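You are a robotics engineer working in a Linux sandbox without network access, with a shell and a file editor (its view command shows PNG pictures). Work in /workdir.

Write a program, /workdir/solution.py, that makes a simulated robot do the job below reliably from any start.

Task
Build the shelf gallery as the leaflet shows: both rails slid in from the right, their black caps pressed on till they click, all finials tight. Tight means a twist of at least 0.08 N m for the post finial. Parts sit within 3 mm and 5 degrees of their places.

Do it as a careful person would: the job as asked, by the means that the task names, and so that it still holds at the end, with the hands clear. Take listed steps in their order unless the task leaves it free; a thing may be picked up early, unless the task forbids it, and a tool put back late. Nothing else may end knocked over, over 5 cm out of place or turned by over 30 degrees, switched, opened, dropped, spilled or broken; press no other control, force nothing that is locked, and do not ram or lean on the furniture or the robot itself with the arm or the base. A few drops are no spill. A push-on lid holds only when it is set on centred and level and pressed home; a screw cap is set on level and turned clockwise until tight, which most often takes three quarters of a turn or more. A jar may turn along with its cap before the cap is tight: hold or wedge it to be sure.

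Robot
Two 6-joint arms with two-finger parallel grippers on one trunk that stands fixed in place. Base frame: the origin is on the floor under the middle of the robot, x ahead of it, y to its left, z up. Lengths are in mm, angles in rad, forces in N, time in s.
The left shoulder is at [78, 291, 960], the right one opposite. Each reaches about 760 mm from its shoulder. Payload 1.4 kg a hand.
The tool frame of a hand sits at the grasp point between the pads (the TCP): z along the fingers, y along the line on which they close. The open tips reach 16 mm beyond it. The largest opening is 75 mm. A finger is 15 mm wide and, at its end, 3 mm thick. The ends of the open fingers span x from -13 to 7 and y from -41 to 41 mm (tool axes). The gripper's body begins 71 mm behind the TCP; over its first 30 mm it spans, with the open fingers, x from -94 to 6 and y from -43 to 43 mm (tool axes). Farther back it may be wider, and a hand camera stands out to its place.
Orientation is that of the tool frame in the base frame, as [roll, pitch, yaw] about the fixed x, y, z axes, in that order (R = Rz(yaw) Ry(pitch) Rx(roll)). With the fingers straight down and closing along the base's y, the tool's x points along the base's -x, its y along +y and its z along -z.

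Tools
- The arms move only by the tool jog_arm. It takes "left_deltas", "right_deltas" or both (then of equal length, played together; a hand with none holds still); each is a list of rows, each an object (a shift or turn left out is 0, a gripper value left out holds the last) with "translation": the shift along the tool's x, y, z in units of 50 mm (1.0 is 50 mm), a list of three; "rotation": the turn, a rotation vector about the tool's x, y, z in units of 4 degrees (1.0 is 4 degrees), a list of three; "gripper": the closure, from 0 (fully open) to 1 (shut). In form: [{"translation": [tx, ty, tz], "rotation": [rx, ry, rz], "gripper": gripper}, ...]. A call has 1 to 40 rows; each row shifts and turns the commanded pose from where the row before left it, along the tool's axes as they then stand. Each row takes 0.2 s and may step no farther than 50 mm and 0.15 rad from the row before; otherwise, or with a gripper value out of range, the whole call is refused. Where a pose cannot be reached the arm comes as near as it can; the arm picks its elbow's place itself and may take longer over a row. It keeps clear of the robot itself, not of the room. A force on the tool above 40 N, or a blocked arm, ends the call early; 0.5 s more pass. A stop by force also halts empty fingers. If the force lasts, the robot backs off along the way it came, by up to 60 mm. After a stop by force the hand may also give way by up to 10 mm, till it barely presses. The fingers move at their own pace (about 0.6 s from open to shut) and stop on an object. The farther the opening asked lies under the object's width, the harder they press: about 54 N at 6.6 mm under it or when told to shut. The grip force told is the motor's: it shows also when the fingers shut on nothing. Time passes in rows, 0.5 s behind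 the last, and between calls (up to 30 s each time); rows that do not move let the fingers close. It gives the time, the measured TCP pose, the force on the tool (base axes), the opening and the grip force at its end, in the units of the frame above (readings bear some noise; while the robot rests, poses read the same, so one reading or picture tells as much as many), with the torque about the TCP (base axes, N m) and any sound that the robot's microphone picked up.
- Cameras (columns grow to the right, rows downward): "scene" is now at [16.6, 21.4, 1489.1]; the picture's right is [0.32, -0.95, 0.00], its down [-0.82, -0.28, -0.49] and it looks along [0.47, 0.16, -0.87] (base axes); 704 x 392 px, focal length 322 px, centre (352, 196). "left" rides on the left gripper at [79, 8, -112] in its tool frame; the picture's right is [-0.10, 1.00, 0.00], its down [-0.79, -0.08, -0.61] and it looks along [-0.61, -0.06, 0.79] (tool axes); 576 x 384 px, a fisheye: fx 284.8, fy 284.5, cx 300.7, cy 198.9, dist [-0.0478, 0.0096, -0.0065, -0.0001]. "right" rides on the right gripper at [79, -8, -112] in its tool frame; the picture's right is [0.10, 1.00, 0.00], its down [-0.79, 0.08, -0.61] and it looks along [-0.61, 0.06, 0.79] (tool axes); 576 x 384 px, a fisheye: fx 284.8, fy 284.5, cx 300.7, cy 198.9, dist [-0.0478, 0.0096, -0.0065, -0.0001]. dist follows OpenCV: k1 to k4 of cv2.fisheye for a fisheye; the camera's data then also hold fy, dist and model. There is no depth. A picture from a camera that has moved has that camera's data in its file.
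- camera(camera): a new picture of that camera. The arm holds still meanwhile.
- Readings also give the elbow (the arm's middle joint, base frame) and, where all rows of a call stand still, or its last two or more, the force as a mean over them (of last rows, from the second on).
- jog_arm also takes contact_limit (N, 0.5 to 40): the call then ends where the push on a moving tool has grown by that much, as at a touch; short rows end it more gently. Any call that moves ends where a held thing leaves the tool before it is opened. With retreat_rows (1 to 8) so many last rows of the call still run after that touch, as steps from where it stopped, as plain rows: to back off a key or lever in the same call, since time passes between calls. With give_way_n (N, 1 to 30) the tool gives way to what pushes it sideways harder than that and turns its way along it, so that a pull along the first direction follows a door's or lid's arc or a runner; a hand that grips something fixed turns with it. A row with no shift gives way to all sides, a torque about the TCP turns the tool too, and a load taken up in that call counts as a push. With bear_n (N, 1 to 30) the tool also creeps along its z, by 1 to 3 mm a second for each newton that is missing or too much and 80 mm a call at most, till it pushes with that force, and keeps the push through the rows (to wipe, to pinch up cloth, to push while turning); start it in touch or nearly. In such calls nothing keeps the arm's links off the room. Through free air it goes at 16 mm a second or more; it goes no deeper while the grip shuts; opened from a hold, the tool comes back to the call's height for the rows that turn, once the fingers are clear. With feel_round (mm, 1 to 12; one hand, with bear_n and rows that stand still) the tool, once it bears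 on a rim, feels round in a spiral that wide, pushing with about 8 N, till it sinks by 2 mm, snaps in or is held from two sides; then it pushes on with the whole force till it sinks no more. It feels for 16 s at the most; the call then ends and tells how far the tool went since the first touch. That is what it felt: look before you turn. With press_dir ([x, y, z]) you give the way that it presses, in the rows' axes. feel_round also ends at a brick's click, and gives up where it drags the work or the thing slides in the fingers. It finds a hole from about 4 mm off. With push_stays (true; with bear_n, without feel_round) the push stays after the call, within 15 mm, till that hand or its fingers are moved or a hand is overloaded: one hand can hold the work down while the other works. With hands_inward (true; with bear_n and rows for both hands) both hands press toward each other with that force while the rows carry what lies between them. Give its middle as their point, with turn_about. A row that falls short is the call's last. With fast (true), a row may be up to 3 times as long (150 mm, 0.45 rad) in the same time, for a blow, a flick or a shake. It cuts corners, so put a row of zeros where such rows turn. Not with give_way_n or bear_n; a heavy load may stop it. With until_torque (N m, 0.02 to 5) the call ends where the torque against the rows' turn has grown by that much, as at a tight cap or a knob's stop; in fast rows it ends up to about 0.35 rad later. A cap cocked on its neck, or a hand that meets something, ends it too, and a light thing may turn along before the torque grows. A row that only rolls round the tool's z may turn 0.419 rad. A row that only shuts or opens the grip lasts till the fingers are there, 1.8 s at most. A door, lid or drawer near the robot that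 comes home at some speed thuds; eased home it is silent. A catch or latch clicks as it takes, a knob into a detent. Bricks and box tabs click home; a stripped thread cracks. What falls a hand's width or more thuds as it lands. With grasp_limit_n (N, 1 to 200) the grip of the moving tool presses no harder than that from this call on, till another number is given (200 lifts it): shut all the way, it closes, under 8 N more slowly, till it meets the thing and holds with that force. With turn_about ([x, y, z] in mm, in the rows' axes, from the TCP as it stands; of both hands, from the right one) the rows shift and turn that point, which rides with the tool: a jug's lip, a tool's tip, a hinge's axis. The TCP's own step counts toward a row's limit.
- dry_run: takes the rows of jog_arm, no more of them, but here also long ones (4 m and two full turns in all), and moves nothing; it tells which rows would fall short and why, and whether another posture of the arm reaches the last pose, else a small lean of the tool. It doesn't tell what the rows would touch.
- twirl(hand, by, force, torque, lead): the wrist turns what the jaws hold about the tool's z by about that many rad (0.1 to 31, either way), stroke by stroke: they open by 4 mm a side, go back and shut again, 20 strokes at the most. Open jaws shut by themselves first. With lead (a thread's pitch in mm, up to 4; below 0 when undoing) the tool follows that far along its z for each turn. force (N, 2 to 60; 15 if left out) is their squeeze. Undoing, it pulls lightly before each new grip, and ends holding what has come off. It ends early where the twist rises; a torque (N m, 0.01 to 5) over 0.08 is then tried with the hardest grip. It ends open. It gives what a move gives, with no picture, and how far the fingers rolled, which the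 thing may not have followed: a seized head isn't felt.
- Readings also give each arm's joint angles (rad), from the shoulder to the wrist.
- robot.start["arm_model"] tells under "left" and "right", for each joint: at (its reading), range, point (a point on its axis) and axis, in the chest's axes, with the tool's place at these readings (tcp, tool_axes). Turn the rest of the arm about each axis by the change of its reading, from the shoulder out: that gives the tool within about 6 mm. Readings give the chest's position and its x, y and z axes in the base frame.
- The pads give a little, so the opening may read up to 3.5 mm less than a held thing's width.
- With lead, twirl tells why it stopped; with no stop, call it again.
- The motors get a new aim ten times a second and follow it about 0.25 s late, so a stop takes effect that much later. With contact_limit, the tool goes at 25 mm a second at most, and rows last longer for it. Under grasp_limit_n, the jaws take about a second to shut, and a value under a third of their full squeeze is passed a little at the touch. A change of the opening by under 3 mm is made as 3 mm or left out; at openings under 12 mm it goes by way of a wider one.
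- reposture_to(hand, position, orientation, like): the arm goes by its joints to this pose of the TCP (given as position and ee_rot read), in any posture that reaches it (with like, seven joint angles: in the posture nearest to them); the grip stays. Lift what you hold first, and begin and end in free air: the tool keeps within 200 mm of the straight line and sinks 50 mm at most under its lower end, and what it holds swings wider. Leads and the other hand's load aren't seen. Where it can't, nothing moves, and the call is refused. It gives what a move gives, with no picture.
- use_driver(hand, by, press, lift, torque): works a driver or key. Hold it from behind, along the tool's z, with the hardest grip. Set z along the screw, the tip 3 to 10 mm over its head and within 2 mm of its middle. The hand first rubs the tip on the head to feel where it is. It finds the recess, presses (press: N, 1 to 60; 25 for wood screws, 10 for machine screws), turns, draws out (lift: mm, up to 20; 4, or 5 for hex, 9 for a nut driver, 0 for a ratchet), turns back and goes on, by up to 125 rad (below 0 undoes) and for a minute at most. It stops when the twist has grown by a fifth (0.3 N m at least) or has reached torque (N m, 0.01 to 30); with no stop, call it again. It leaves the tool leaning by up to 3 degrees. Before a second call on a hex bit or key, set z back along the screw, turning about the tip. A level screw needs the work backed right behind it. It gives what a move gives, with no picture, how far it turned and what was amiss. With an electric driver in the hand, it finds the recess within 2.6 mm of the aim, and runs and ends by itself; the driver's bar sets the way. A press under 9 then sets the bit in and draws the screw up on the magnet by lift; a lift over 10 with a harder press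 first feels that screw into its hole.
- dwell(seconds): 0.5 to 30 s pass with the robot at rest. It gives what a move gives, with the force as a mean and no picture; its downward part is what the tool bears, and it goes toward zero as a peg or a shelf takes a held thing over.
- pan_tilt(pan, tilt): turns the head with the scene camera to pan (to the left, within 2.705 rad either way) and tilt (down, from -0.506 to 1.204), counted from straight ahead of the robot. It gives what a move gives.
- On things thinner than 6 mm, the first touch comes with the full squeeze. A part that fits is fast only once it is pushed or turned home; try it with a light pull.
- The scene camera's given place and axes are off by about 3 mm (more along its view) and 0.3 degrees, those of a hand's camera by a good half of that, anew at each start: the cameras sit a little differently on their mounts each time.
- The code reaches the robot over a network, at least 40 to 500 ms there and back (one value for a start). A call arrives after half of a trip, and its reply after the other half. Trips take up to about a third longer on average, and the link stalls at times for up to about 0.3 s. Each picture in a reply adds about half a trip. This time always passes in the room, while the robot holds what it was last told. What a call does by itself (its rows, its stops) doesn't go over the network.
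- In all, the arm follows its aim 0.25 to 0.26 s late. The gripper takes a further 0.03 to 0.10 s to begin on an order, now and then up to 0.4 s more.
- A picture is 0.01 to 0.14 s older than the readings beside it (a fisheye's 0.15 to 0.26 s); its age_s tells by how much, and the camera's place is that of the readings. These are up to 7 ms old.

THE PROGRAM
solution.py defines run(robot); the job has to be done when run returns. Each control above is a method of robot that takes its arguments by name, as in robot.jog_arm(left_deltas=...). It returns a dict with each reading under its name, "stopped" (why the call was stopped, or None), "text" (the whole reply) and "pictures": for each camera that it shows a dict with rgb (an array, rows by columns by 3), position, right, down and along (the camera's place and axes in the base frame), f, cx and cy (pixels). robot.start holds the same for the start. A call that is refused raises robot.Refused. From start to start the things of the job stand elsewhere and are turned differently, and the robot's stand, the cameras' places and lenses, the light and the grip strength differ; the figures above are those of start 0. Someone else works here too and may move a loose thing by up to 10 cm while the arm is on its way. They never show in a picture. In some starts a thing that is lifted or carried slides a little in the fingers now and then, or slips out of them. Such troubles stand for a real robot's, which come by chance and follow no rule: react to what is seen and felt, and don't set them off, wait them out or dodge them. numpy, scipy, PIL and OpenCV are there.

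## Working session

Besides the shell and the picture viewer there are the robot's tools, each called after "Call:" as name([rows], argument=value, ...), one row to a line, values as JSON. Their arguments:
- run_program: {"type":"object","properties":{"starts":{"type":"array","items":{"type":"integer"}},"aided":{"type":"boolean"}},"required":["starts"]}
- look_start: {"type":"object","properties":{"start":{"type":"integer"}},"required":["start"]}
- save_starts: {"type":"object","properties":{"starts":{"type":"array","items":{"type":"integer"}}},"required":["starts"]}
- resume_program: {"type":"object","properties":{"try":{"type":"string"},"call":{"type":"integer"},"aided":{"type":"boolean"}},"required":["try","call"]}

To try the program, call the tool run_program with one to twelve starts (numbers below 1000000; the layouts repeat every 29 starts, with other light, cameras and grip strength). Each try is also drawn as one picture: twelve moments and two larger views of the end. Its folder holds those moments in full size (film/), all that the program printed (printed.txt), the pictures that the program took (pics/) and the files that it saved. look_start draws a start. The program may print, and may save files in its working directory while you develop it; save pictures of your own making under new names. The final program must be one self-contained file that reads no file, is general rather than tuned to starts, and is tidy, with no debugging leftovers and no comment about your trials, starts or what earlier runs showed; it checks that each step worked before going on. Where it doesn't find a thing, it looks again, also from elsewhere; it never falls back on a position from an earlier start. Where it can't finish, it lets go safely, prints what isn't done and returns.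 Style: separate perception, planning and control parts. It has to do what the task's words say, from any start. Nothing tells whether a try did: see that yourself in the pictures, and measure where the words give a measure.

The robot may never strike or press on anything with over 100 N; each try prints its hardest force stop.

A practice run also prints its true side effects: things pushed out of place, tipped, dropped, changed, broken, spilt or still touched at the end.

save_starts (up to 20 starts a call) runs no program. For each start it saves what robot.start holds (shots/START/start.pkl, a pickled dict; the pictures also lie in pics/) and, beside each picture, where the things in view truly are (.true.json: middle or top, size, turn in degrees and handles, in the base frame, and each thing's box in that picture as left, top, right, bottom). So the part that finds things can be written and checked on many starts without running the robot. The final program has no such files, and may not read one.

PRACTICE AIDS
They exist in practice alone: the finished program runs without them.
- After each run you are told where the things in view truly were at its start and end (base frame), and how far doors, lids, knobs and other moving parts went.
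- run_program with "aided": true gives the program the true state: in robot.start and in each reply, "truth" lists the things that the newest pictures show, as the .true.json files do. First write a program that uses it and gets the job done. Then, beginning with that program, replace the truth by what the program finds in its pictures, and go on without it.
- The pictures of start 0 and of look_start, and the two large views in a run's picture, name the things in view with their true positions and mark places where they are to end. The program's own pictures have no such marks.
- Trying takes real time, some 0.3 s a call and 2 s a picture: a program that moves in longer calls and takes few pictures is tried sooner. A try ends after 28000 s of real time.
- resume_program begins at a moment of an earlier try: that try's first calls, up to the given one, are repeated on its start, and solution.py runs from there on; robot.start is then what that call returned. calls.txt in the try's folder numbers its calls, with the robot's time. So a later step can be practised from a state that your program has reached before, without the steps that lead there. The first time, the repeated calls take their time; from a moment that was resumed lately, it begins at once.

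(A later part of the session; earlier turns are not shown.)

```bash
cd /workdir && cat src/arm.py src/handle.py
```

```text
# ----------------------------------------------------------------------------
# Control: one soft arm, moved by rows and corrected from its readings
# ----------------------------------------------------------------------------
class Setback(Exception):
    """A step did not go as planned."""


class Astray(Setback):
    """Something is not where it was believed to be."""


class Push:
    """A true tool pose, with a force (N) that the tool is to exert at a point there, and a torque (N m)."""

    def __init__(self, tool, force=(0, 0, 0), point=None, torque=(0, 0, 0)):
        lever = np.zeros(3) if point is None else (point - tool[:3, 3]) / 1000
        self.tool, self.wrench = tool, np.concatenate([force, np.cross(lever, force) + torque])

    def times(self, factor):
        return Push(self.tool, factor * self.wrench[:3], torque=factor * self.wrench[3:])


class Arm:
    """`pose` and `q` are as the calibrated model gives them; `read` and `aim` are as the motors count."""

    OPEN = 75.0
    ROW_SHIFT, ROW_TURN, MAX_ROWS, MOST_LAG = 32.0, 0.11, 40, 88.0
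    FLEX = vec(0.3, 0.17, 0.14, 0.07, 0.07, 0.1)

    def __init__(self, robot, side):
        self.robot, self.side, self.model = robot, side, ArmModel(side)
        self.aim, self.bias, self.adrift = None, np.zeros(6), False
        self.partner, self.table_tint, self.held, self.snaps = None, None, None, 0
        self.note(robot.start)

    def note(self, reply):
        side, self.reply = self.side, reply
        roll, pitch, yaw = reply[side + "_ee_rot"]
        self.gap = reply[side + "_finger_gap"]
        self.force = vec(*reply.get(side + "_mean force", reply[side + "_wrist_force"]))
        self.locate(pose(rot_z(yaw) @ rot_y(pitch) @ rot_x(roll), reply[side + "_position"]))

    def locate(self, read):
        """The links flex by a share of what the motors give way."""
        angles, s = self.reply[self.side + "_joint angles"], 1.0 if self.side == "right" else -1.0
        coarse = vec(s * angles[0], angles[1], angles[3], angles[4], s * (angles[5] - math.pi / 2), s * angles[6])
        q = solve_joints(self.side, read)
        q = q if np.abs(q - coarse).max() < 0.02 else coarse
        self.read, self.aim = read, read if self.aim is None else self.aim
        self.q = q + self.FLEX * np.nan_to_num(q - solve_joints(self.side, self.aim))
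        self.pose = self.model.tool(self.q)

    def joints_for(self, T):
        q = self.model.joints(T)
        if joint_margin(q) < -0.02:
            raise Setback("a pose lies out of reach")
        return q

    def aim_for(self, q, wrench=np.zeros(6)):
        """The pose to command so that the arm stays at a posture while it exerts a wrench."""
        J = jacobian(self.side, q + self.model.offsets)
        torques = J[:3].T @ wrench[:3] / 1000 + J[3:].T @ wrench[3:]
        low = np.maximum(JOINT_LOW + 0.005, vec(-9, -9, STRETCHED_ELBOW - 0.06, -9, -9, -9))
        aim = q + self.bias + torques * (1 + self.FLEX) / JOINT_STIFFNESS
        return forward(self.side, np.clip(aim, low, JOINT_HIGH - 0.005))

    def look(self, occluders=()):
        raw = self.robot.camera(camera=self.side)["pictures"][self.side]
        axes = np.column_stack([raw["right"], raw["down"], raw["along"]])
        self.locate(pose(rot_exp(rot_log(axes)), raw["position"]) @ inverse(CAMERA_MOUNT[self.side]))
        view = View(raw, self.model, self.q, self.gap, self.table_tint, occluders)
        if view.picture.table_share > 0.15:
            self.table_tint = view.picture.tint
        return view

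    def bodies(self):
        """The hand as (shape, pose) pairs."""
        return [(shape, self.pose @ T) for shape, T in finger_bodies(self.gap) + [(HAND_SHAPE, np.eye(4))]]

    def rows_along(self, path, pace=1.0):
        """Rows that lead the aim along a path of poses, starting and ending gently."""
        shifts, turns = np.array(list(map(pose_gap, path, path[1:]))).T
        bends = np.nan_to_num(np.abs(np.diff(solve_joints(self.side, np.array(path)), axis=0)).max(1))
        lengths = np.maximum(shifts / self.ROW_SHIFT, np.maximum(turns, bends) / self.ROW_TURN) / pace
        marks = np.concatenate([[0], np.cumsum(lengths)])
        count = math.ceil(marks[-1] + min(marks[-1], 1.5) + 1e-6)
        steps = np.minimum(np.minimum(np.arange(count), np.arange(count)[::-1]) * 0.4 + 0.4, 1)
        poses = [path[0]]
        for mark in np.cumsum(steps) / steps.sum() * marks[-1]:
            k = min(np.searchsorted(marks, mark, "right") - 1, len(lengths) - 1)
            poses.append(blend(path[k], path[k + 1], (mark - marks[k]) / lengths[k] if lengths[k] > 1e-9 else 1))
        return [row_between(A, B) for A, B in zip(poses, poses[1:])]

    def empty(self):
        return self.gap < 3.0

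    def play(self, rows, **options):
        """Plays rows; returns why they were stopped, or None."""
        for k in range(0, len(rows), self.MAX_ROWS):
            stop = self.play_together({self: rows[k:k + self.MAX_ROWS]}, **options)
            if stop:
                return stop
        return None

    def play_together(self, rows, **options):
        """Plays one call's rows for this arm, or for both, and keeps track of their aims."""
        reply = self.robot.jog_arm(**{arm.side + "_deltas": own for arm, own in rows.items()}, **options)
        stop = reply["stopped"] or ("a pose lay out of reach" if "out of reach" in reply["text"] else None)
        for arm in (self, self.partner):
            for row in rows.get(arm, ()):
                if "translation" in row:
                    arm.aim = arm.aim @ twist(np.concatenate([50 * vec(*row["translation"]), np.radians(row["rotation"]) * 4]))
            arm.snaps += "snap" in str(reply.get("heard"))
            arm.note(reply)
        for arm in (self, self.partner) if stop else ():
            arm.anchor()
        return stop

    def anchor(self, leeway=8.0):
        """Rows only shift the motors' aim, and a stop or a creep changes it untold. This sets it outright:
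        to what it is believed to be if the tool is within `leeway` mm of that, else to where the tool is."""
        off, turn = pose_gap(self.aim, self.read)
        if max(off, 250 * turn) > leeway:
            self.aim, self.bias = self.read, np.zeros(6)
        self.adrift = True
        with contextlib.suppress(self.robot.Refused):
            self.note(self.robot.reposture_to(hand=self.side, position=self.aim[:3, 3].tolist(), orientation=roll_pitch_yaw(self.aim),
                                              like=list(self.reply[self.side + "_joint angles"])))
            self.adrift = False

    def may_swing(self, postures):
        """Whether the robot, which keeps clear of itself, will let the arm go through the postures."""
        aims = [self.aim] + [self.aim_for(q) for q in postures[::-(len(postures) // self.MAX_ROWS + 1)][::-1]]
        rows = [row_between(A, B) for A, B in zip(aims, aims[1:])]
        return "fall short" not in self.robot.dry_run(**{self.side + "_deltas": rows})["text"]

    def jog(self, rows, **options):
        """Plays rows; a stop, or the loss of the part in the hand, is a setback."""
        stop = self.play(rows, **options)
        if self.held is not None and self.empty():
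            raise Astray("the %s slipped out of the fingers" % self.held.kind.name)
        if stop:
            raise Setback(stop)

    def glide(self, aims, pace=1.0, gap=None):
        rows = self.rows_along([self.aim] + aims, pace) + [{}]
        if gap is not None:
            rows[0]["gripper"] = 1 - gap / self.OPEN
        self.jog(rows)

    def swing(self, postures, pace=1.0, gap=None):
        """Moves through postures that lie close together, each reached at its own pace."""
        self.bias = np.zeros(6)
        self.glide([self.aim_for(q) for q in postures], pace, gap)

    def move(self, T, pace=0.5, gap=None):
        """Moves in a straight line to a true pose."""
        self.glide([self.aim_for(self.joints_for(T))], pace, gap)

    def draw(self, T):
        """Moves in a straight line in short pulls; returns False where something holds the tool back."""
        start = self.pose
        for share in np.linspace(0, 1, int(pose_gap(start, T)[0] / 20) + 2)[1:]:
            self.move(blend(start, T, share), 0.2)
            if pose_gap(self.pose, blend(start, T, share))[0] > 14:
                return False
        return True

    def settle(self, T, tolerance=0.8, tries=6, pace=0.4):
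        """Moves to a true pose and works off what friction leaves, till within `tolerance` mm of it."""
        q = self.joints_for(T)
        for _ in range(tries):
            self.glide([self.aim_for(q)], pace)
            off, turn = pose_gap(self.pose, T)
            if max(off, 100 * turn) < tolerance:
                break
            self.trim(T, 0.7)
        return off

    def trim(self, T, share=0.3):
        """Lets later moves make up for a share of how far the tool is off T."""
        self.bias = np.clip(self.bias + share * (self.joints_for(T) - self.q), -0.04, 0.04)

    def press_rows(self, pushes, pace, pause=1):
        """Rows that lead through the pushes, with a pause of some rows at each."""
        aims = [self.aim] + [self.aim_for(self.joints_for(push.tool), push.wrench) for push in pushes]
        return [row for pair in zip(aims, aims[1:]) for row in self.rows_along(pair, pace) + [{}] * pause]

    def press(self, *pushes, pace=0.3, pause=1):
        self.jog(self.press_rows(pushes, pace, pause))

    def press_against(self, push, partners_push):
        """Takes both arms to their pushes at once."""
        rows = {arm: arm.press_rows([own], 0.4) for arm, own in ((self, push), (self.partner, partners_push))}
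        count = max(map(len, rows.values()))
        stop = self.play_together({arm: own + [{}] * (count - len(own)) for arm, own in rows.items()})
        if stop:
            raise Setback(stop)

    def bear(self, way, force):
        """Lets the robot creep along `way` till the tool pushes with the force."""
        self.adrift = True
        self.jog([{}] * 12, bear_n=force, press_dir=(self.aim[:3, :3].T @ way).tolist())

    def strongest(self, push):
        """By what factor a push may be raised before the motors count the arm as blocked."""
        aim = self.aim_for(self.joints_for(push.tool), 10 * push.wrench)
        return 10 * self.MOST_LAG / max(pose_gap(aim, self.aim_for(self.joints_for(push.tool)))[0], 1.0)

    def feel(self, push, radius):
        """Keeps up a light push while the tool circles across its direction in a spiral, and back to the middle."""
        across = tool_axes(push.wrench[:3], vec(1, 2, 3))
        turns = np.linspace(0, 3, 31)
        offsets = [across @ heading(2 * math.pi * t) * radius * min(0.3 + t / 2.5, 1) for t in turns] + [np.zeros(3)]
        aims = [self.aim] + [self.aim_for(self.joints_for(shifted(push.tool, o)), push.wrench) for o in offsets]
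        self.jog([row_between(A, B) for A, B in zip(aims, aims[1:])] + [{}])

    def turn(self, pushes, **limit):
        """Goes through the pushes; returns whether that ended early, at a limit of the torque against the turn."""
        aims = [self.aim_for(self.joints_for(push.tool), push.wrench) for push in pushes]
        stop = self.play(self.rows_along([self.aim] + aims) + [{}], **limit)
        if stop and "torque grew" not in stop:
            raise Setback(stop)
        return bool(stop)

    def relax(self):
        """Takes the force off what the tool presses on, and leaves it where it is."""
        if self.adrift:
            self.anchor(0.0)
        self.glide([self.aim_for(self.q)], 0.6)

    def grip(self, force=200.0):
        self.jog([{"gripper": 1.0}], grasp_limit_n=force)

    def open(self, gap):
        self.jog([{"gripper": 1 - gap / self.OPEN}])


def row_between(A, B):
    step = untwist(inverse(A) @ B)
    return {"translation": (step[:3] / 50).tolist(), "rotation": (step[3:] / math.radians(4)).tolist()}


# ----------------------------------------------------------------------------
# Control: taking, carrying and setting down parts
# ----------------------------------------------------------------------------
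class Handler(Bench):
    """Brings parts into the hand that can fit them."""

    def on_table(self, thing, slack=1.0):
        return Freedom(thing, vec(4, 4, 1.2) * slack, (0.6, 0.6, slack * min(8.0, 200 / thing.shape.radius)))

    def in_hand(self, thing, lone_view):
        """The hand's own camera can hardly tell how far off the part is."""
        turn, arm = (0.8, 2.5, 0.8) if thing.kind in (POST, RAIL) else (2, 5, 2), thing.parent
        sight = arm.pose @ pose(rot_y(math.atan2(-arm.model.mount[0, 3], -arm.model.mount[2, 3])))
        return Freedom(thing, (2.5, 0.8, 0.8 if lone_view else 2.5), turn, sight)

    def sight_lying(self, view, thing):
        """A survey of a part that is about to be taken."""
        way = np.zeros(3) if thing.seat is None else self.board.pose[:3, :3] @ thing.seat.way
        shifts = [d * way for d in (-8, 8) if way.any()] + list(ring(10, 0, 6))
        return search([view], self.things, thing, [shifted(thing.pose, s) for s in shifts], lambda: [self.on_table(thing)])

    def sight_held(self, views, arm, board_freedom):
        """A survey of the board and of the part in the hand, which may have slid or swung between the fingers."""
        slides = [pose(p=p[[0, 2, 1]]) for p in np.vstack([ring(7, 0, 6), ring(14, 0, 10)])]
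        swings = [pose(rot_y(math.radians(a))) for a in (6, -6, 12, -12)]
        starts = [arm.pose @ T @ arm.held.local for T in slides + swings]
        return search(views, self.things, arm.held, starts, lambda: [board_freedom, self.in_hand(arm.held, len(views) == 1)])

    def take(self, thing, arm, grasp, width, slack=4.5):
        """Grips a part with the tool at `grasp` in its frame; the fingers have to stop within `slack` of `width`."""
        gap = width + FINGER_ROOM
        self.travel(arm, plan_standoff(self.room(arm, alone=True), thing.pose @ grasp, gap), gap)
        survey = self.sight_lying(self.look(arm), thing)
        if not (survey.confirms(thing, LIKELY) or survey.confirms(thing, 0.3) and survey.filling(thing) > 0.75):
            raise Astray("the %s is not where it was" % thing.kind.name)
        survey.commit()
        shorter = thing.pose @ grasp @ np.array([pose(p=-back * UP) for back in np.arange(0, 3.1, 0.5)])
        T = shorter[(joint_margin(arm.model.rough_joints(shorter)) > 0.005).argmax()]
        arm.settle(shifted(T, -min(pose_gap(T, arm.pose)[0], 30) * T[:3, 2]), 2.0, 2)
        for rise in (0, 1.5, 3, 4.5):
            arm.settle(shifted(T, rise * UP), 1.2, 4, pace=0.25)
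            arm.grip()
            print('   grip', d6(T, arm.pose), 'gap', arm.gap)
            if arm.gap < width + 1.5:
                break
            arm.open(gap)
        if not width - slack < arm.gap < width + 1.5:
            self.let_go(arm, gap)
            raise Astray("the fingers missed the %s" % thing.kind.name)
        unaligned = untwist(inverse(arm.pose) @ thing.pose @ grasp) * vec(1, 0, 1, 0, 1, 0)
        way = UP if thing.seat is None else self.board.pose[:3, :3] @ thing.seat.way
        thing.parent, thing.local, thing.seat, arm.held = arm, twist(unaligned) @ inverse(grasp), None, thing
        arm.move(shifted(T, 25 * way), 0.25)

    def let_go(self, arm, gap, out=None):
        """Opens the fingers without load on them and draws them back; a part is left so far `out` of its seat."""
        arm.relax()
        thing, arm.held = arm.held, None
        if thing is not None:
            self.place(thing, out)
        arm.open(gap)
        arm.move(plan_standoff(self.room(arm), arm.pose, gap), 0.25)

    def set_down(self, arm, targets, stance, costs=0.0):
        """Sets the part in the hand down in the handiest of some poses."""
        thing, gap = arm.held, arm.gap + FINGER_ROOM
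        tools = targets @ inverse(thing.local)
        costs = costs + rate_tools(self.room(arm, alone=True), with_approach(tools), gap, 0.0)
        if not np.isfinite(costs.min()):
            raise Setback("no way to set the %s down" % thing.kind.name)
        T, target = tools[costs.argmin()], targets[costs.argmin()]
        self.travel(arm, shifted(T, 25 * UP))
        arm.settle(shifted(T, 5 * UP), 1.5, 3, pace=0.25)
        arm.press(Push(shifted(T, -UP), -1.5 * UP, apply(target, thing.shape.middle)), pace=0.15)
        self.let_go(arm, gap)
        thing.pose, thing.stance = shifted(target, (thing.pose - target)[:3, 3] * vec(1, 1, 0)), stance

    def rest(self, arm, T, stance):
        """Sets the part in the hand down at T, turned about its own axis as suits the arm."""
        self.set_down(arm, T @ np.array([pose(rot_z(a)) for a in GRASPS[arm.held.kind].spins]), stance)

    def room_when_built(self, arm):
        built = [Thing(seat.kind, self.board.pose @ seat.pose) for seat in POST_SEATS + RAIL_SEATS + FINIAL_SEATS]
        return Room(arm.model, built + [t for t in self.things if t.kind.top is not None], self.clutter)

    def within_reach(self, thing):
        return any(rate_grasps(self.room_when_built(arm), GRASPS[thing.kind], [thing.pose]).min() < 6
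                   for arm in self.arms.values())

    def haul(self, thing):
        """Catches hold of a part as it lies and draws it nearer. Returns whether there is a way to."""
        plans = [(*plan_catch(self.room(arm, [thing], alone=True), thing), arm) for arm in self.arms.values()]
        cost, T, arm = min(plans, key=lambda plan: plan[0])
        others, grasp = [t for t in self.things if t is not thing], inverse(thing.pose) @ T
        targets, costs = haul_targets(thing, T, arm.side, *free_spots(others, self.clutter, self.area))
        costs += rate_tools(self.room_when_built(arm), [targets @ grasp], CATCH_WIDTH, 0.0)
        if not np.isfinite(cost + costs.min()):
            return False
        self.take(thing, arm, grasp, CATCH_WIDTH, CATCH_WIDTH - 8)
        self.set_down(arm, targets, thing.stance, costs)
        return True

    def plan(self, thing, goal_costs):
        rooms = {side: self.room(arm, [thing], alone=True) for side, arm in self.arms.items()}
        return plan_hop(rooms, thing, goal_costs, lambda: resting_places(thing, self.things, self.clutter, self.area))

    def seated(self, seat):
        return next((t for t in self.things if t.seat is seat and t.parent is self.board), None)

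    def fetch(self, seat, rate, sides=tuple(ARM_BASE)):
        """Passes a part on till the arm on one of the sides holds it in a way that suits the seat; returns that arm.

        `rate(room)` gives the costs of the grasps at the seat for the room's arm."""
        for arm in self.arms.values():
            if arm.held is not None:
                return arm
        parts = [self.seated(seat)] if self.seated(seat) else [t for t in self.things if t.kind is seat.kind and t.parent is None]
        if not parts:
            raise Astray("no loose %s is to be seen" % seat.kind.name)
        goal_costs = {side: rate(self.room(self.arms[side], parts[:1] * bool(parts[0].seat), alone=True)) for side in sides}
        for _ in range(4):
            hops = [(hop, part) for part in parts for hop in [self.plan(part, goal_costs)] if hop is not None]
            if not hops:
                break
            hop, part = min(hops, key=lambda entry: entry[0].cost)
            arm = self.arms[hop.side]
            self.take(part, arm, hop.grasp, hop.width)
            if hop.target is None:
                return arm
            self.rest(arm, hop.target, hop.stance)
            parts = [part]
        if any(self.haul(part) for part in parts if part.kind in CATCH_POINTS and part.parent is None):
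            raise Astray("a %s had to be drawn nearer first" % seat.kind.name)
        raise Astray("no way to bring a %s to its place" % seat.kind.name)

    def best_spin(self, arm, seat, spins, outs, force=np.zeros(3)):
        """Of like turns of the held part about its axis, the one that suits the arm best while it goes into the seat."""
        stages = [self.board.pose @ np.array([seat.at(out, a) for a in spins]) @ inverse(arm.held.local) for out in outs]
        cost = rate_tools(self.room(arm, alone=True), with_approach(stages[0]) + stages[1:], arm.gap + 10, 0.0)
        if not np.isfinite(cost.min()):
            raise Setback("the %s can't be brought to its place as it is held" % arm.held.kind.name)
        usable = np.isfinite(cost)
        cost[usable] += rate_giving(arm.model, stages[0][usable], (self.board.pose @ seat.pose)[:3, 3], force)
        return spins[cost.argmin()]

    @contextlib.contextmanager
    def entering(self, arm, seat):
        """While the held part goes into a seat. After a setback it is drawn out again, or left there if it sticks."""
        part, begun, way = arm.held, arm.pose, self.board.pose[:3, :3] @ seat.way
        part.seat = seat
        try:
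            yield
        except Setback:
            if arm.held is part and not arm.empty():
                arm.relax()
                if arm.draw(shifted(arm.pose, way * ((begun - arm.pose)[:3, 3] @ way + 10))):
                    part.seat = None
                else:
                    self.let_go(arm, arm.gap + FINGER_ROOM, max(seat.out(inverse(self.board.pose) @ part.pose), 0))
            raise

    def gauge(self, arm, points, axis=None, enough=1.0):
        """The board's pose as this arm finds it near some points. A part that it holds is measured too,
        with the help of the other hand's camera, for going in along `axis`."""
        held, focus, views = arm.held, points.mean(0), []
        if held is not None:
            eye = (arm.pose @ arm.model.mount)[:3, 3]
            bodies = [(t.shape, t.pose) for t in self.things] + arm.bodies()[:2]
            known = insight(eye, focus) * max(share_seen(eye, points, bodies), 0.3) * self.look(arm).shows(points).mean()
            views = self.watch(arm.partner, points, [held], known, axis, enough)
        views.insert(0, self.look(arm))
        for _ in range(4):
            freedom = board_about(self.board, focus)
            survey = self.sight_held(views, arm, freedom) if held else Survey(views, [freedom], self.things, (12, 6, 3.5, 2.5))
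            frame = survey.pose_of(self.board)
            change = untwist(inverse(self.board.pose) @ frame) * vec(1, 1, 0, 0, 0, 1)
            moved = np.linalg.norm(change[:2]) > 5 or abs(change[5]) > 0.01
            self.board.pose = self.board.pose @ twist(change * (1 if moved else 0.4))
            if not moved:
                break
        if not survey.confirms(self.board, 0.55):
            raise Astray("the board is not where it was")
        if held is not None:
            if not survey.confirms(held, 0.42):
                raise Setback("the %s is not in the hand as thought" % held.kind.name)
            held.pose = survey.pose_of(held)
        return frame
```

```bash
cd /workdir && cat src/job.py src/bench.py
```

```text
# ----------------------------------------------------------------------------
# The job: the leaflet's steps in their order, and getting over setbacks
# ----------------------------------------------------------------------------
class Job(Fitter):
    TRIES = 8

    def steps(self):
        """Posts and finials go on from the end that is harder to reach."""
        def reach(seat):
            return min(np.linalg.norm((self.board.pose @ seat.pose)[:3, 3] - base) for base in ARM_BASE.values())

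        order = -1 if self.board is not None and reach(POST_SEATS[-1]) > reach(POST_SEATS[0]) else 1
        return POST_SEATS[::order] + [RAIL_SEATS[0], CAP_SEATS[0], RAIL_SEATS[1], CAP_SEATS[1]] + FINIAL_SEATS[::order]

    def persist(self, name, step):
        """Works at a step, looking again where something is astray, till it is done. Returns whether it is."""
        trouble, self.shunned = None, []
        for tried in range(self.TRIES):
            try:
                if trouble is not None:
                    self.recover(trouble, tried)
                step()
                return True
            except (Setback, self.robot.Refused) as setback:
                print("%s: %s" % (name, setback))
                trouble = setback
        return False

    def gather(self):
        """Draws nearer the parts that are hard to reach, or will be once the gallery stands."""
        for arm in self.arms.values():
            self.put_down(arm)
        far = [t for t in self.things if t.kind in CATCH_POINTS and not self.within_reach(t)]
        if sum(self.haul(part) for part in far):
            self.survey()

    def finish(self, seat):
        fit = {POST: self.fit_post, RAIL: self.fit_rail, CAP: self.fit_cap, FINIAL: self.fit_finial}[seat.kind]
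        done = self.persist(seat.name, lambda: seat in self.fast or fit(seat))
        if done:
            self.fast.add(seat)
        return done

    def check_rails(self):
        """The capped rails can still slide a little, so they are pushed home till both are seen to be there."""
        for _ in range(3):
            if not any([self.push_home(seat, 1.2) for seat in RAIL_SEATS]):
                return

    def clear(self, arm):
        """Takes the load off a hand; an empty one is drawn back from what it touches."""
        if arm.held is not None and arm.empty():
            part, arm.held = arm.held, None
            self.place(part, None if part.seat is None else max(part.seat.out(inverse(self.board.pose) @ part.pose), 0))
        arm.relax()
        if arm.held is None:
            if not arm.empty():
                arm.open(min(arm.gap + FINGER_ROOM, arm.OPEN))
            if self.room(arm).hand_clearance(arm.pose[None], arm.gap)[0] < 15:
                arm.move(plan_standoff(self.room(arm), arm.pose, arm.gap), 0.25)

    def put_down(self, arm):
        """Lays the part in the hand, if any, on a free spot."""
        for T, stance in resting_places(arm.held, self.things, self.clutter, self.area) if arm.held else ():
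            with contextlib.suppress(Setback):
                return self.rest(arm, T, stance)

    def recover(self, trouble, tried):
        """Frees the hands. A part in the hand gets a second go before it is put down and taken anew."""
        for arm in self.arms.values():
            self.shunned.append(arm.pose)
            self.clear(arm)
        holders = [arm for arm in self.arms.values() if arm.held is not None]
        if holders and tried % 2 == 0:
            self.put_down(holders[0])
        if isinstance(trouble, Astray) or tried > 1:
            self.survey()

    def work(self):
        for _ in range(3):
            with contextlib.suppress(Setback):
                self.survey()
                break
        if self.clutter is not None:
            self.persist("gathering", self.gather)
            if all(self.finish(seat) for seat in self.steps()) and not self.persist("rails", self.check_rails):
                self.fast -= set(RAIL_SEATS)

    def stand_back(self):
        for step, arm in itertools.product((self.clear, self.put_down, self.park), self.arms.values()):
            with contextlib.suppress(Setback, self.robot.Refused):
                step(arm)


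def run(robot):
    job = Job(robot)
    job.work()
    if job.clutter is not None:
        job.stand_back()
    missing = [seat.name for seat in job.steps() if seat not in job.fast]
    print("Not done: " + ", ".join(missing) if missing else "The shelf gallery is built.")


# ----------------------------------------------------------------------------
# Control: both arms at the table, looking and travelling
# ----------------------------------------------------------------------------
def stand(x, y, z, yaw, lean):
    return pose(tool_down(math.radians(yaw), math.radians(lean)), vec(x, y, z))


PARKING = {"left": stand(260, 470, 990, 35, 5), "right": stand(260, -470, 990, -35, 5)}
LOOKOUTS = {"left": [stand(*p) for p in ((330, 200, 930, -15, 25), (300, 80, 900, -10, 0), (450, 130, 890, -50, 20),
                                         (540, 250, 900, -60, 40), (590, 400, 900, 0, 45), (480, 360, 890, 50, 15),
                                         (420, 570, 900, 20, 30), (290, 480, 900, 45, 0), (270, 320, 900, -5, 0))],
            "right": [stand(*p) for p in ((350, -80, 930, 25, 25), (300, -110, 900, 10, 0), (440, 0, 890, 60, 30),
                                          (540, -130, 900, 60, 40), (590, -230, 900, 0, 45), (470, -150, 890, -35, 15),
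                                          (430, -360, 900, 70, 30), (380, -330, 900, 5, 15))]}


class Bench:
    """The arms, and what is known of the things on the table. `fast` holds the seats that are finished."""

    def __init__(self, robot):
        self.robot = robot
        self.arms = {side: Arm(robot, side) for side in ARM_BASE}
        self.arms["left"].partner, self.arms["right"].partner = self.arms["right"], self.arms["left"]
        self.things, self.board, self.area, self.clutter = [], None, None, None
        self.fast, self.shunned, self.tours = set(), [], 0

    @staticmethod
    def sweep(arm, T):
        """Moves between poses that are high over the table."""
        arm.swing(joint_steps([arm.q, arm.joints_for(T)], 0.05)[1:])

    def tour(self, arm):
        """Views from all round the table; each further tour takes them from somewhat other places."""
        views, sway = [], self.tours * 2.4
        for T in LOOKOUTS[arm.side]:
            if self.tours:
                T = pose(rot_z(0.3 * math.sin(sway)) @ T[:3, :3], T[:3, 3] + 25 * heading(sway) + 15 * UP)
            if joint_margin(arm.model.joints(T)) > 0.03 or not self.tours:
                if self.board is None:
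                    self.sweep(arm, T)
                    views.append(arm.look())
                elif self.try_travel(arm, T, arm.OPEN):
                    views.append(self.look(arm))
        return views

    def calibrate(self):
        """Finds the board, and on it the errors of both arms. Returns the views taken."""
        views = []
        for arm in self.arms.values():
            self.sweep(arm.partner, PARKING[arm.partner.side])
            own = self.tour(arm)
            fit_mount(arm.model, own[:4])
            arm.model.calibrated = True
            views += own
        self.tours += 1
        for view in views:
            view.update()
        board = calibrate_on_board(views, board_guesses(views))
        if board is None:
            raise Astray("the board is not to be seen")
        for arm in self.arms.values():
            arm.locate(arm.read)
        self.board, self.area = Thing(BOARD, board, BOARD.stances[0]), table_area(views)
        self.things = [self.board]
        return views

    def review(self):
        """Finds the board again and checks the parts on it that aren't fast. Returns the views taken."""
        views = []
        for arm in self.arms.values():
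            if arm.held is None:
                self.park(arm.partner)
                views += self.tour(arm)
        self.tours += 1
        if not views or not refind_board(views, self.things, self.board):
            raise Astray("the board is not to be seen")
        for part in self.things:
            if part.parent is self.board and part.seat not in self.fast:
                self.place(part, locate_in_seat(views, self.things, part))
        return views

    def survey(self):
        """Looks over the table with the hand cameras and finds the kit.

        A thing that isn't found again keeps its place, unless the views show that it has left."""
        views = self.calibrate() if self.board is None else self.review()
        loose = [t for t in self.things[1:] if t.parent is None]
        self.things = [t for t in self.things if t not in loose]
        for kind in (HOLDER, RAIL_REST, CAP_REST, RAIL, POST, FINIAL, CAP):
            wanted = kind.count - sum(t.kind is kind for t in self.things)
            found = find(views, self.things, kind, wanted, self.area) if wanted else []
            found += [t for t in loose if t.kind is kind and solidity(views, t) > -0.2 and not any(overlap(t, f) for f in found)]
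            self.things += found[:wanted]
        self.clutter = self.clutter or Clutter(views, self.things, self.area)

    def place(self, part, out):
        """Notes how far a part stands out of its seat; None means that it isn't there."""
        if out is None:
            part.attach(None)
            part.seat = None
        else:
            part.parent, part.local = self.board, part.seat.at(out)

    def room(self, arm, without=(), alone=False):
        things = [t for t in self.things if t not in without and t is not arm.held]
        return Room(arm.model, things, self.clutter, None if alone else arm.partner, self.shunned)

    def try_travel(self, arm, T, gap=None, insist=False):
        """Brings the tool to T if there is a clear route, or, if it insists, a narrow one.

        An empty hand changes its opening to `gap` on the way."""
        if arm.adrift:
            arm.anchor()
        goal, widest, room = arm.joints_for(T), max(arm.gap, gap or 0), self.room(arm)
        if room.other_clearance(T[None])[0] < 10:
            return False
        route = plan_route(room, arm.q, goal, widest, arm.held, 0.08)
        if route is None and insist:
            route = plan_route(room, arm.q, goal, widest, arm.held, 0.025)
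        if route is None:
            return False
        path = joint_steps([arm.q] + route, 0.03)
        if not arm.may_swing(path[1:]):
            return False
        clear = minimum_filter1d(room.clearance(path, widest, arm.held), 5)
        arm.swing(path[1:], np.clip(clear / 70, 0.2, 1.0 if arm.held is None else 0.7)[1:], gap)
        arm.anchor(30.0)
        return True

    def travel(self, arm, T, gap=None):
        """Brings the tool to T; an idle arm that is in the way is parked first."""
        other = arm.partner
        if not self.try_travel(arm, T, gap):
            if other.held is None and not self.parked(other):
                self.try_travel(other, PARKING[other.side], insist=True)
            if not self.try_travel(arm, T, gap, insist=True):
                raise Setback("no clear way for the %s arm" % arm.side)

    def parked(self, arm):
        return pose_gap(arm.pose, PARKING[arm.side])[0] < 50

    def park(self, arm):
        if not self.parked(arm):
            self.travel(arm, PARKING[arm.side])

    def make_way(self, arm, tools):
        """Parks the other arm if it is near any of the tool poses that this one is about to pass."""
        if self.room(arm).other_clearance(np.array(tools)).min() < 20:
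            self.park(arm.partner)

    def look(self, arm):
        return arm.look(arm.partner.bodies())

    def watch(self, arm, points, without=(), known=np.zeros((3, 3)), axis=np.zeros(3), enough=1.0):
        """Views of some points, for which the arm finds itself lookouts till their place is known well enough."""
        bodies = [(t.shape, t.pose) for t in self.things if t not in without] + arm.partner.bodies()
        views = []
        while len(views) < 2 and doubt(known, axis) > enough:
            for T, then in plan_lookouts(self.room(arm), arm.pose, points, bodies, known, axis):
                if doubt(then, axis) < 0.8 * doubt(known, axis) and self.try_travel(arm, T, arm.OPEN):
                    views.append(self.look(arm))
                    known = then
                    break
            else:
                break
        return views

    def inspect(self, arm, part):
        """How far a part stands out of its seat, as this arm, or else the other, sees it from close by."""
        way = self.board.pose[:3, :3] @ part.seat.way
        points = apply(part.pose, ring(6, {POST: 50, RAIL: 4}.get(part.kind, 12), 4))
        views = self.watch(arm, points, [part], 20 * (np.eye(3) - np.outer(way, way)), enough=1.1)
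        out = locate_in_seat(views or [self.look(arm)], self.things, part)
        if out is None and arm.partner.held is None:
            self.park(arm)
            out = locate_in_seat(self.watch(arm.partner, points, [part], enough=1.3), self.things, part)
        if out is None:
            raise Astray("the %s is not to be seen in its place" % part.seat.name)
        self.place(part, out)
        return out
```

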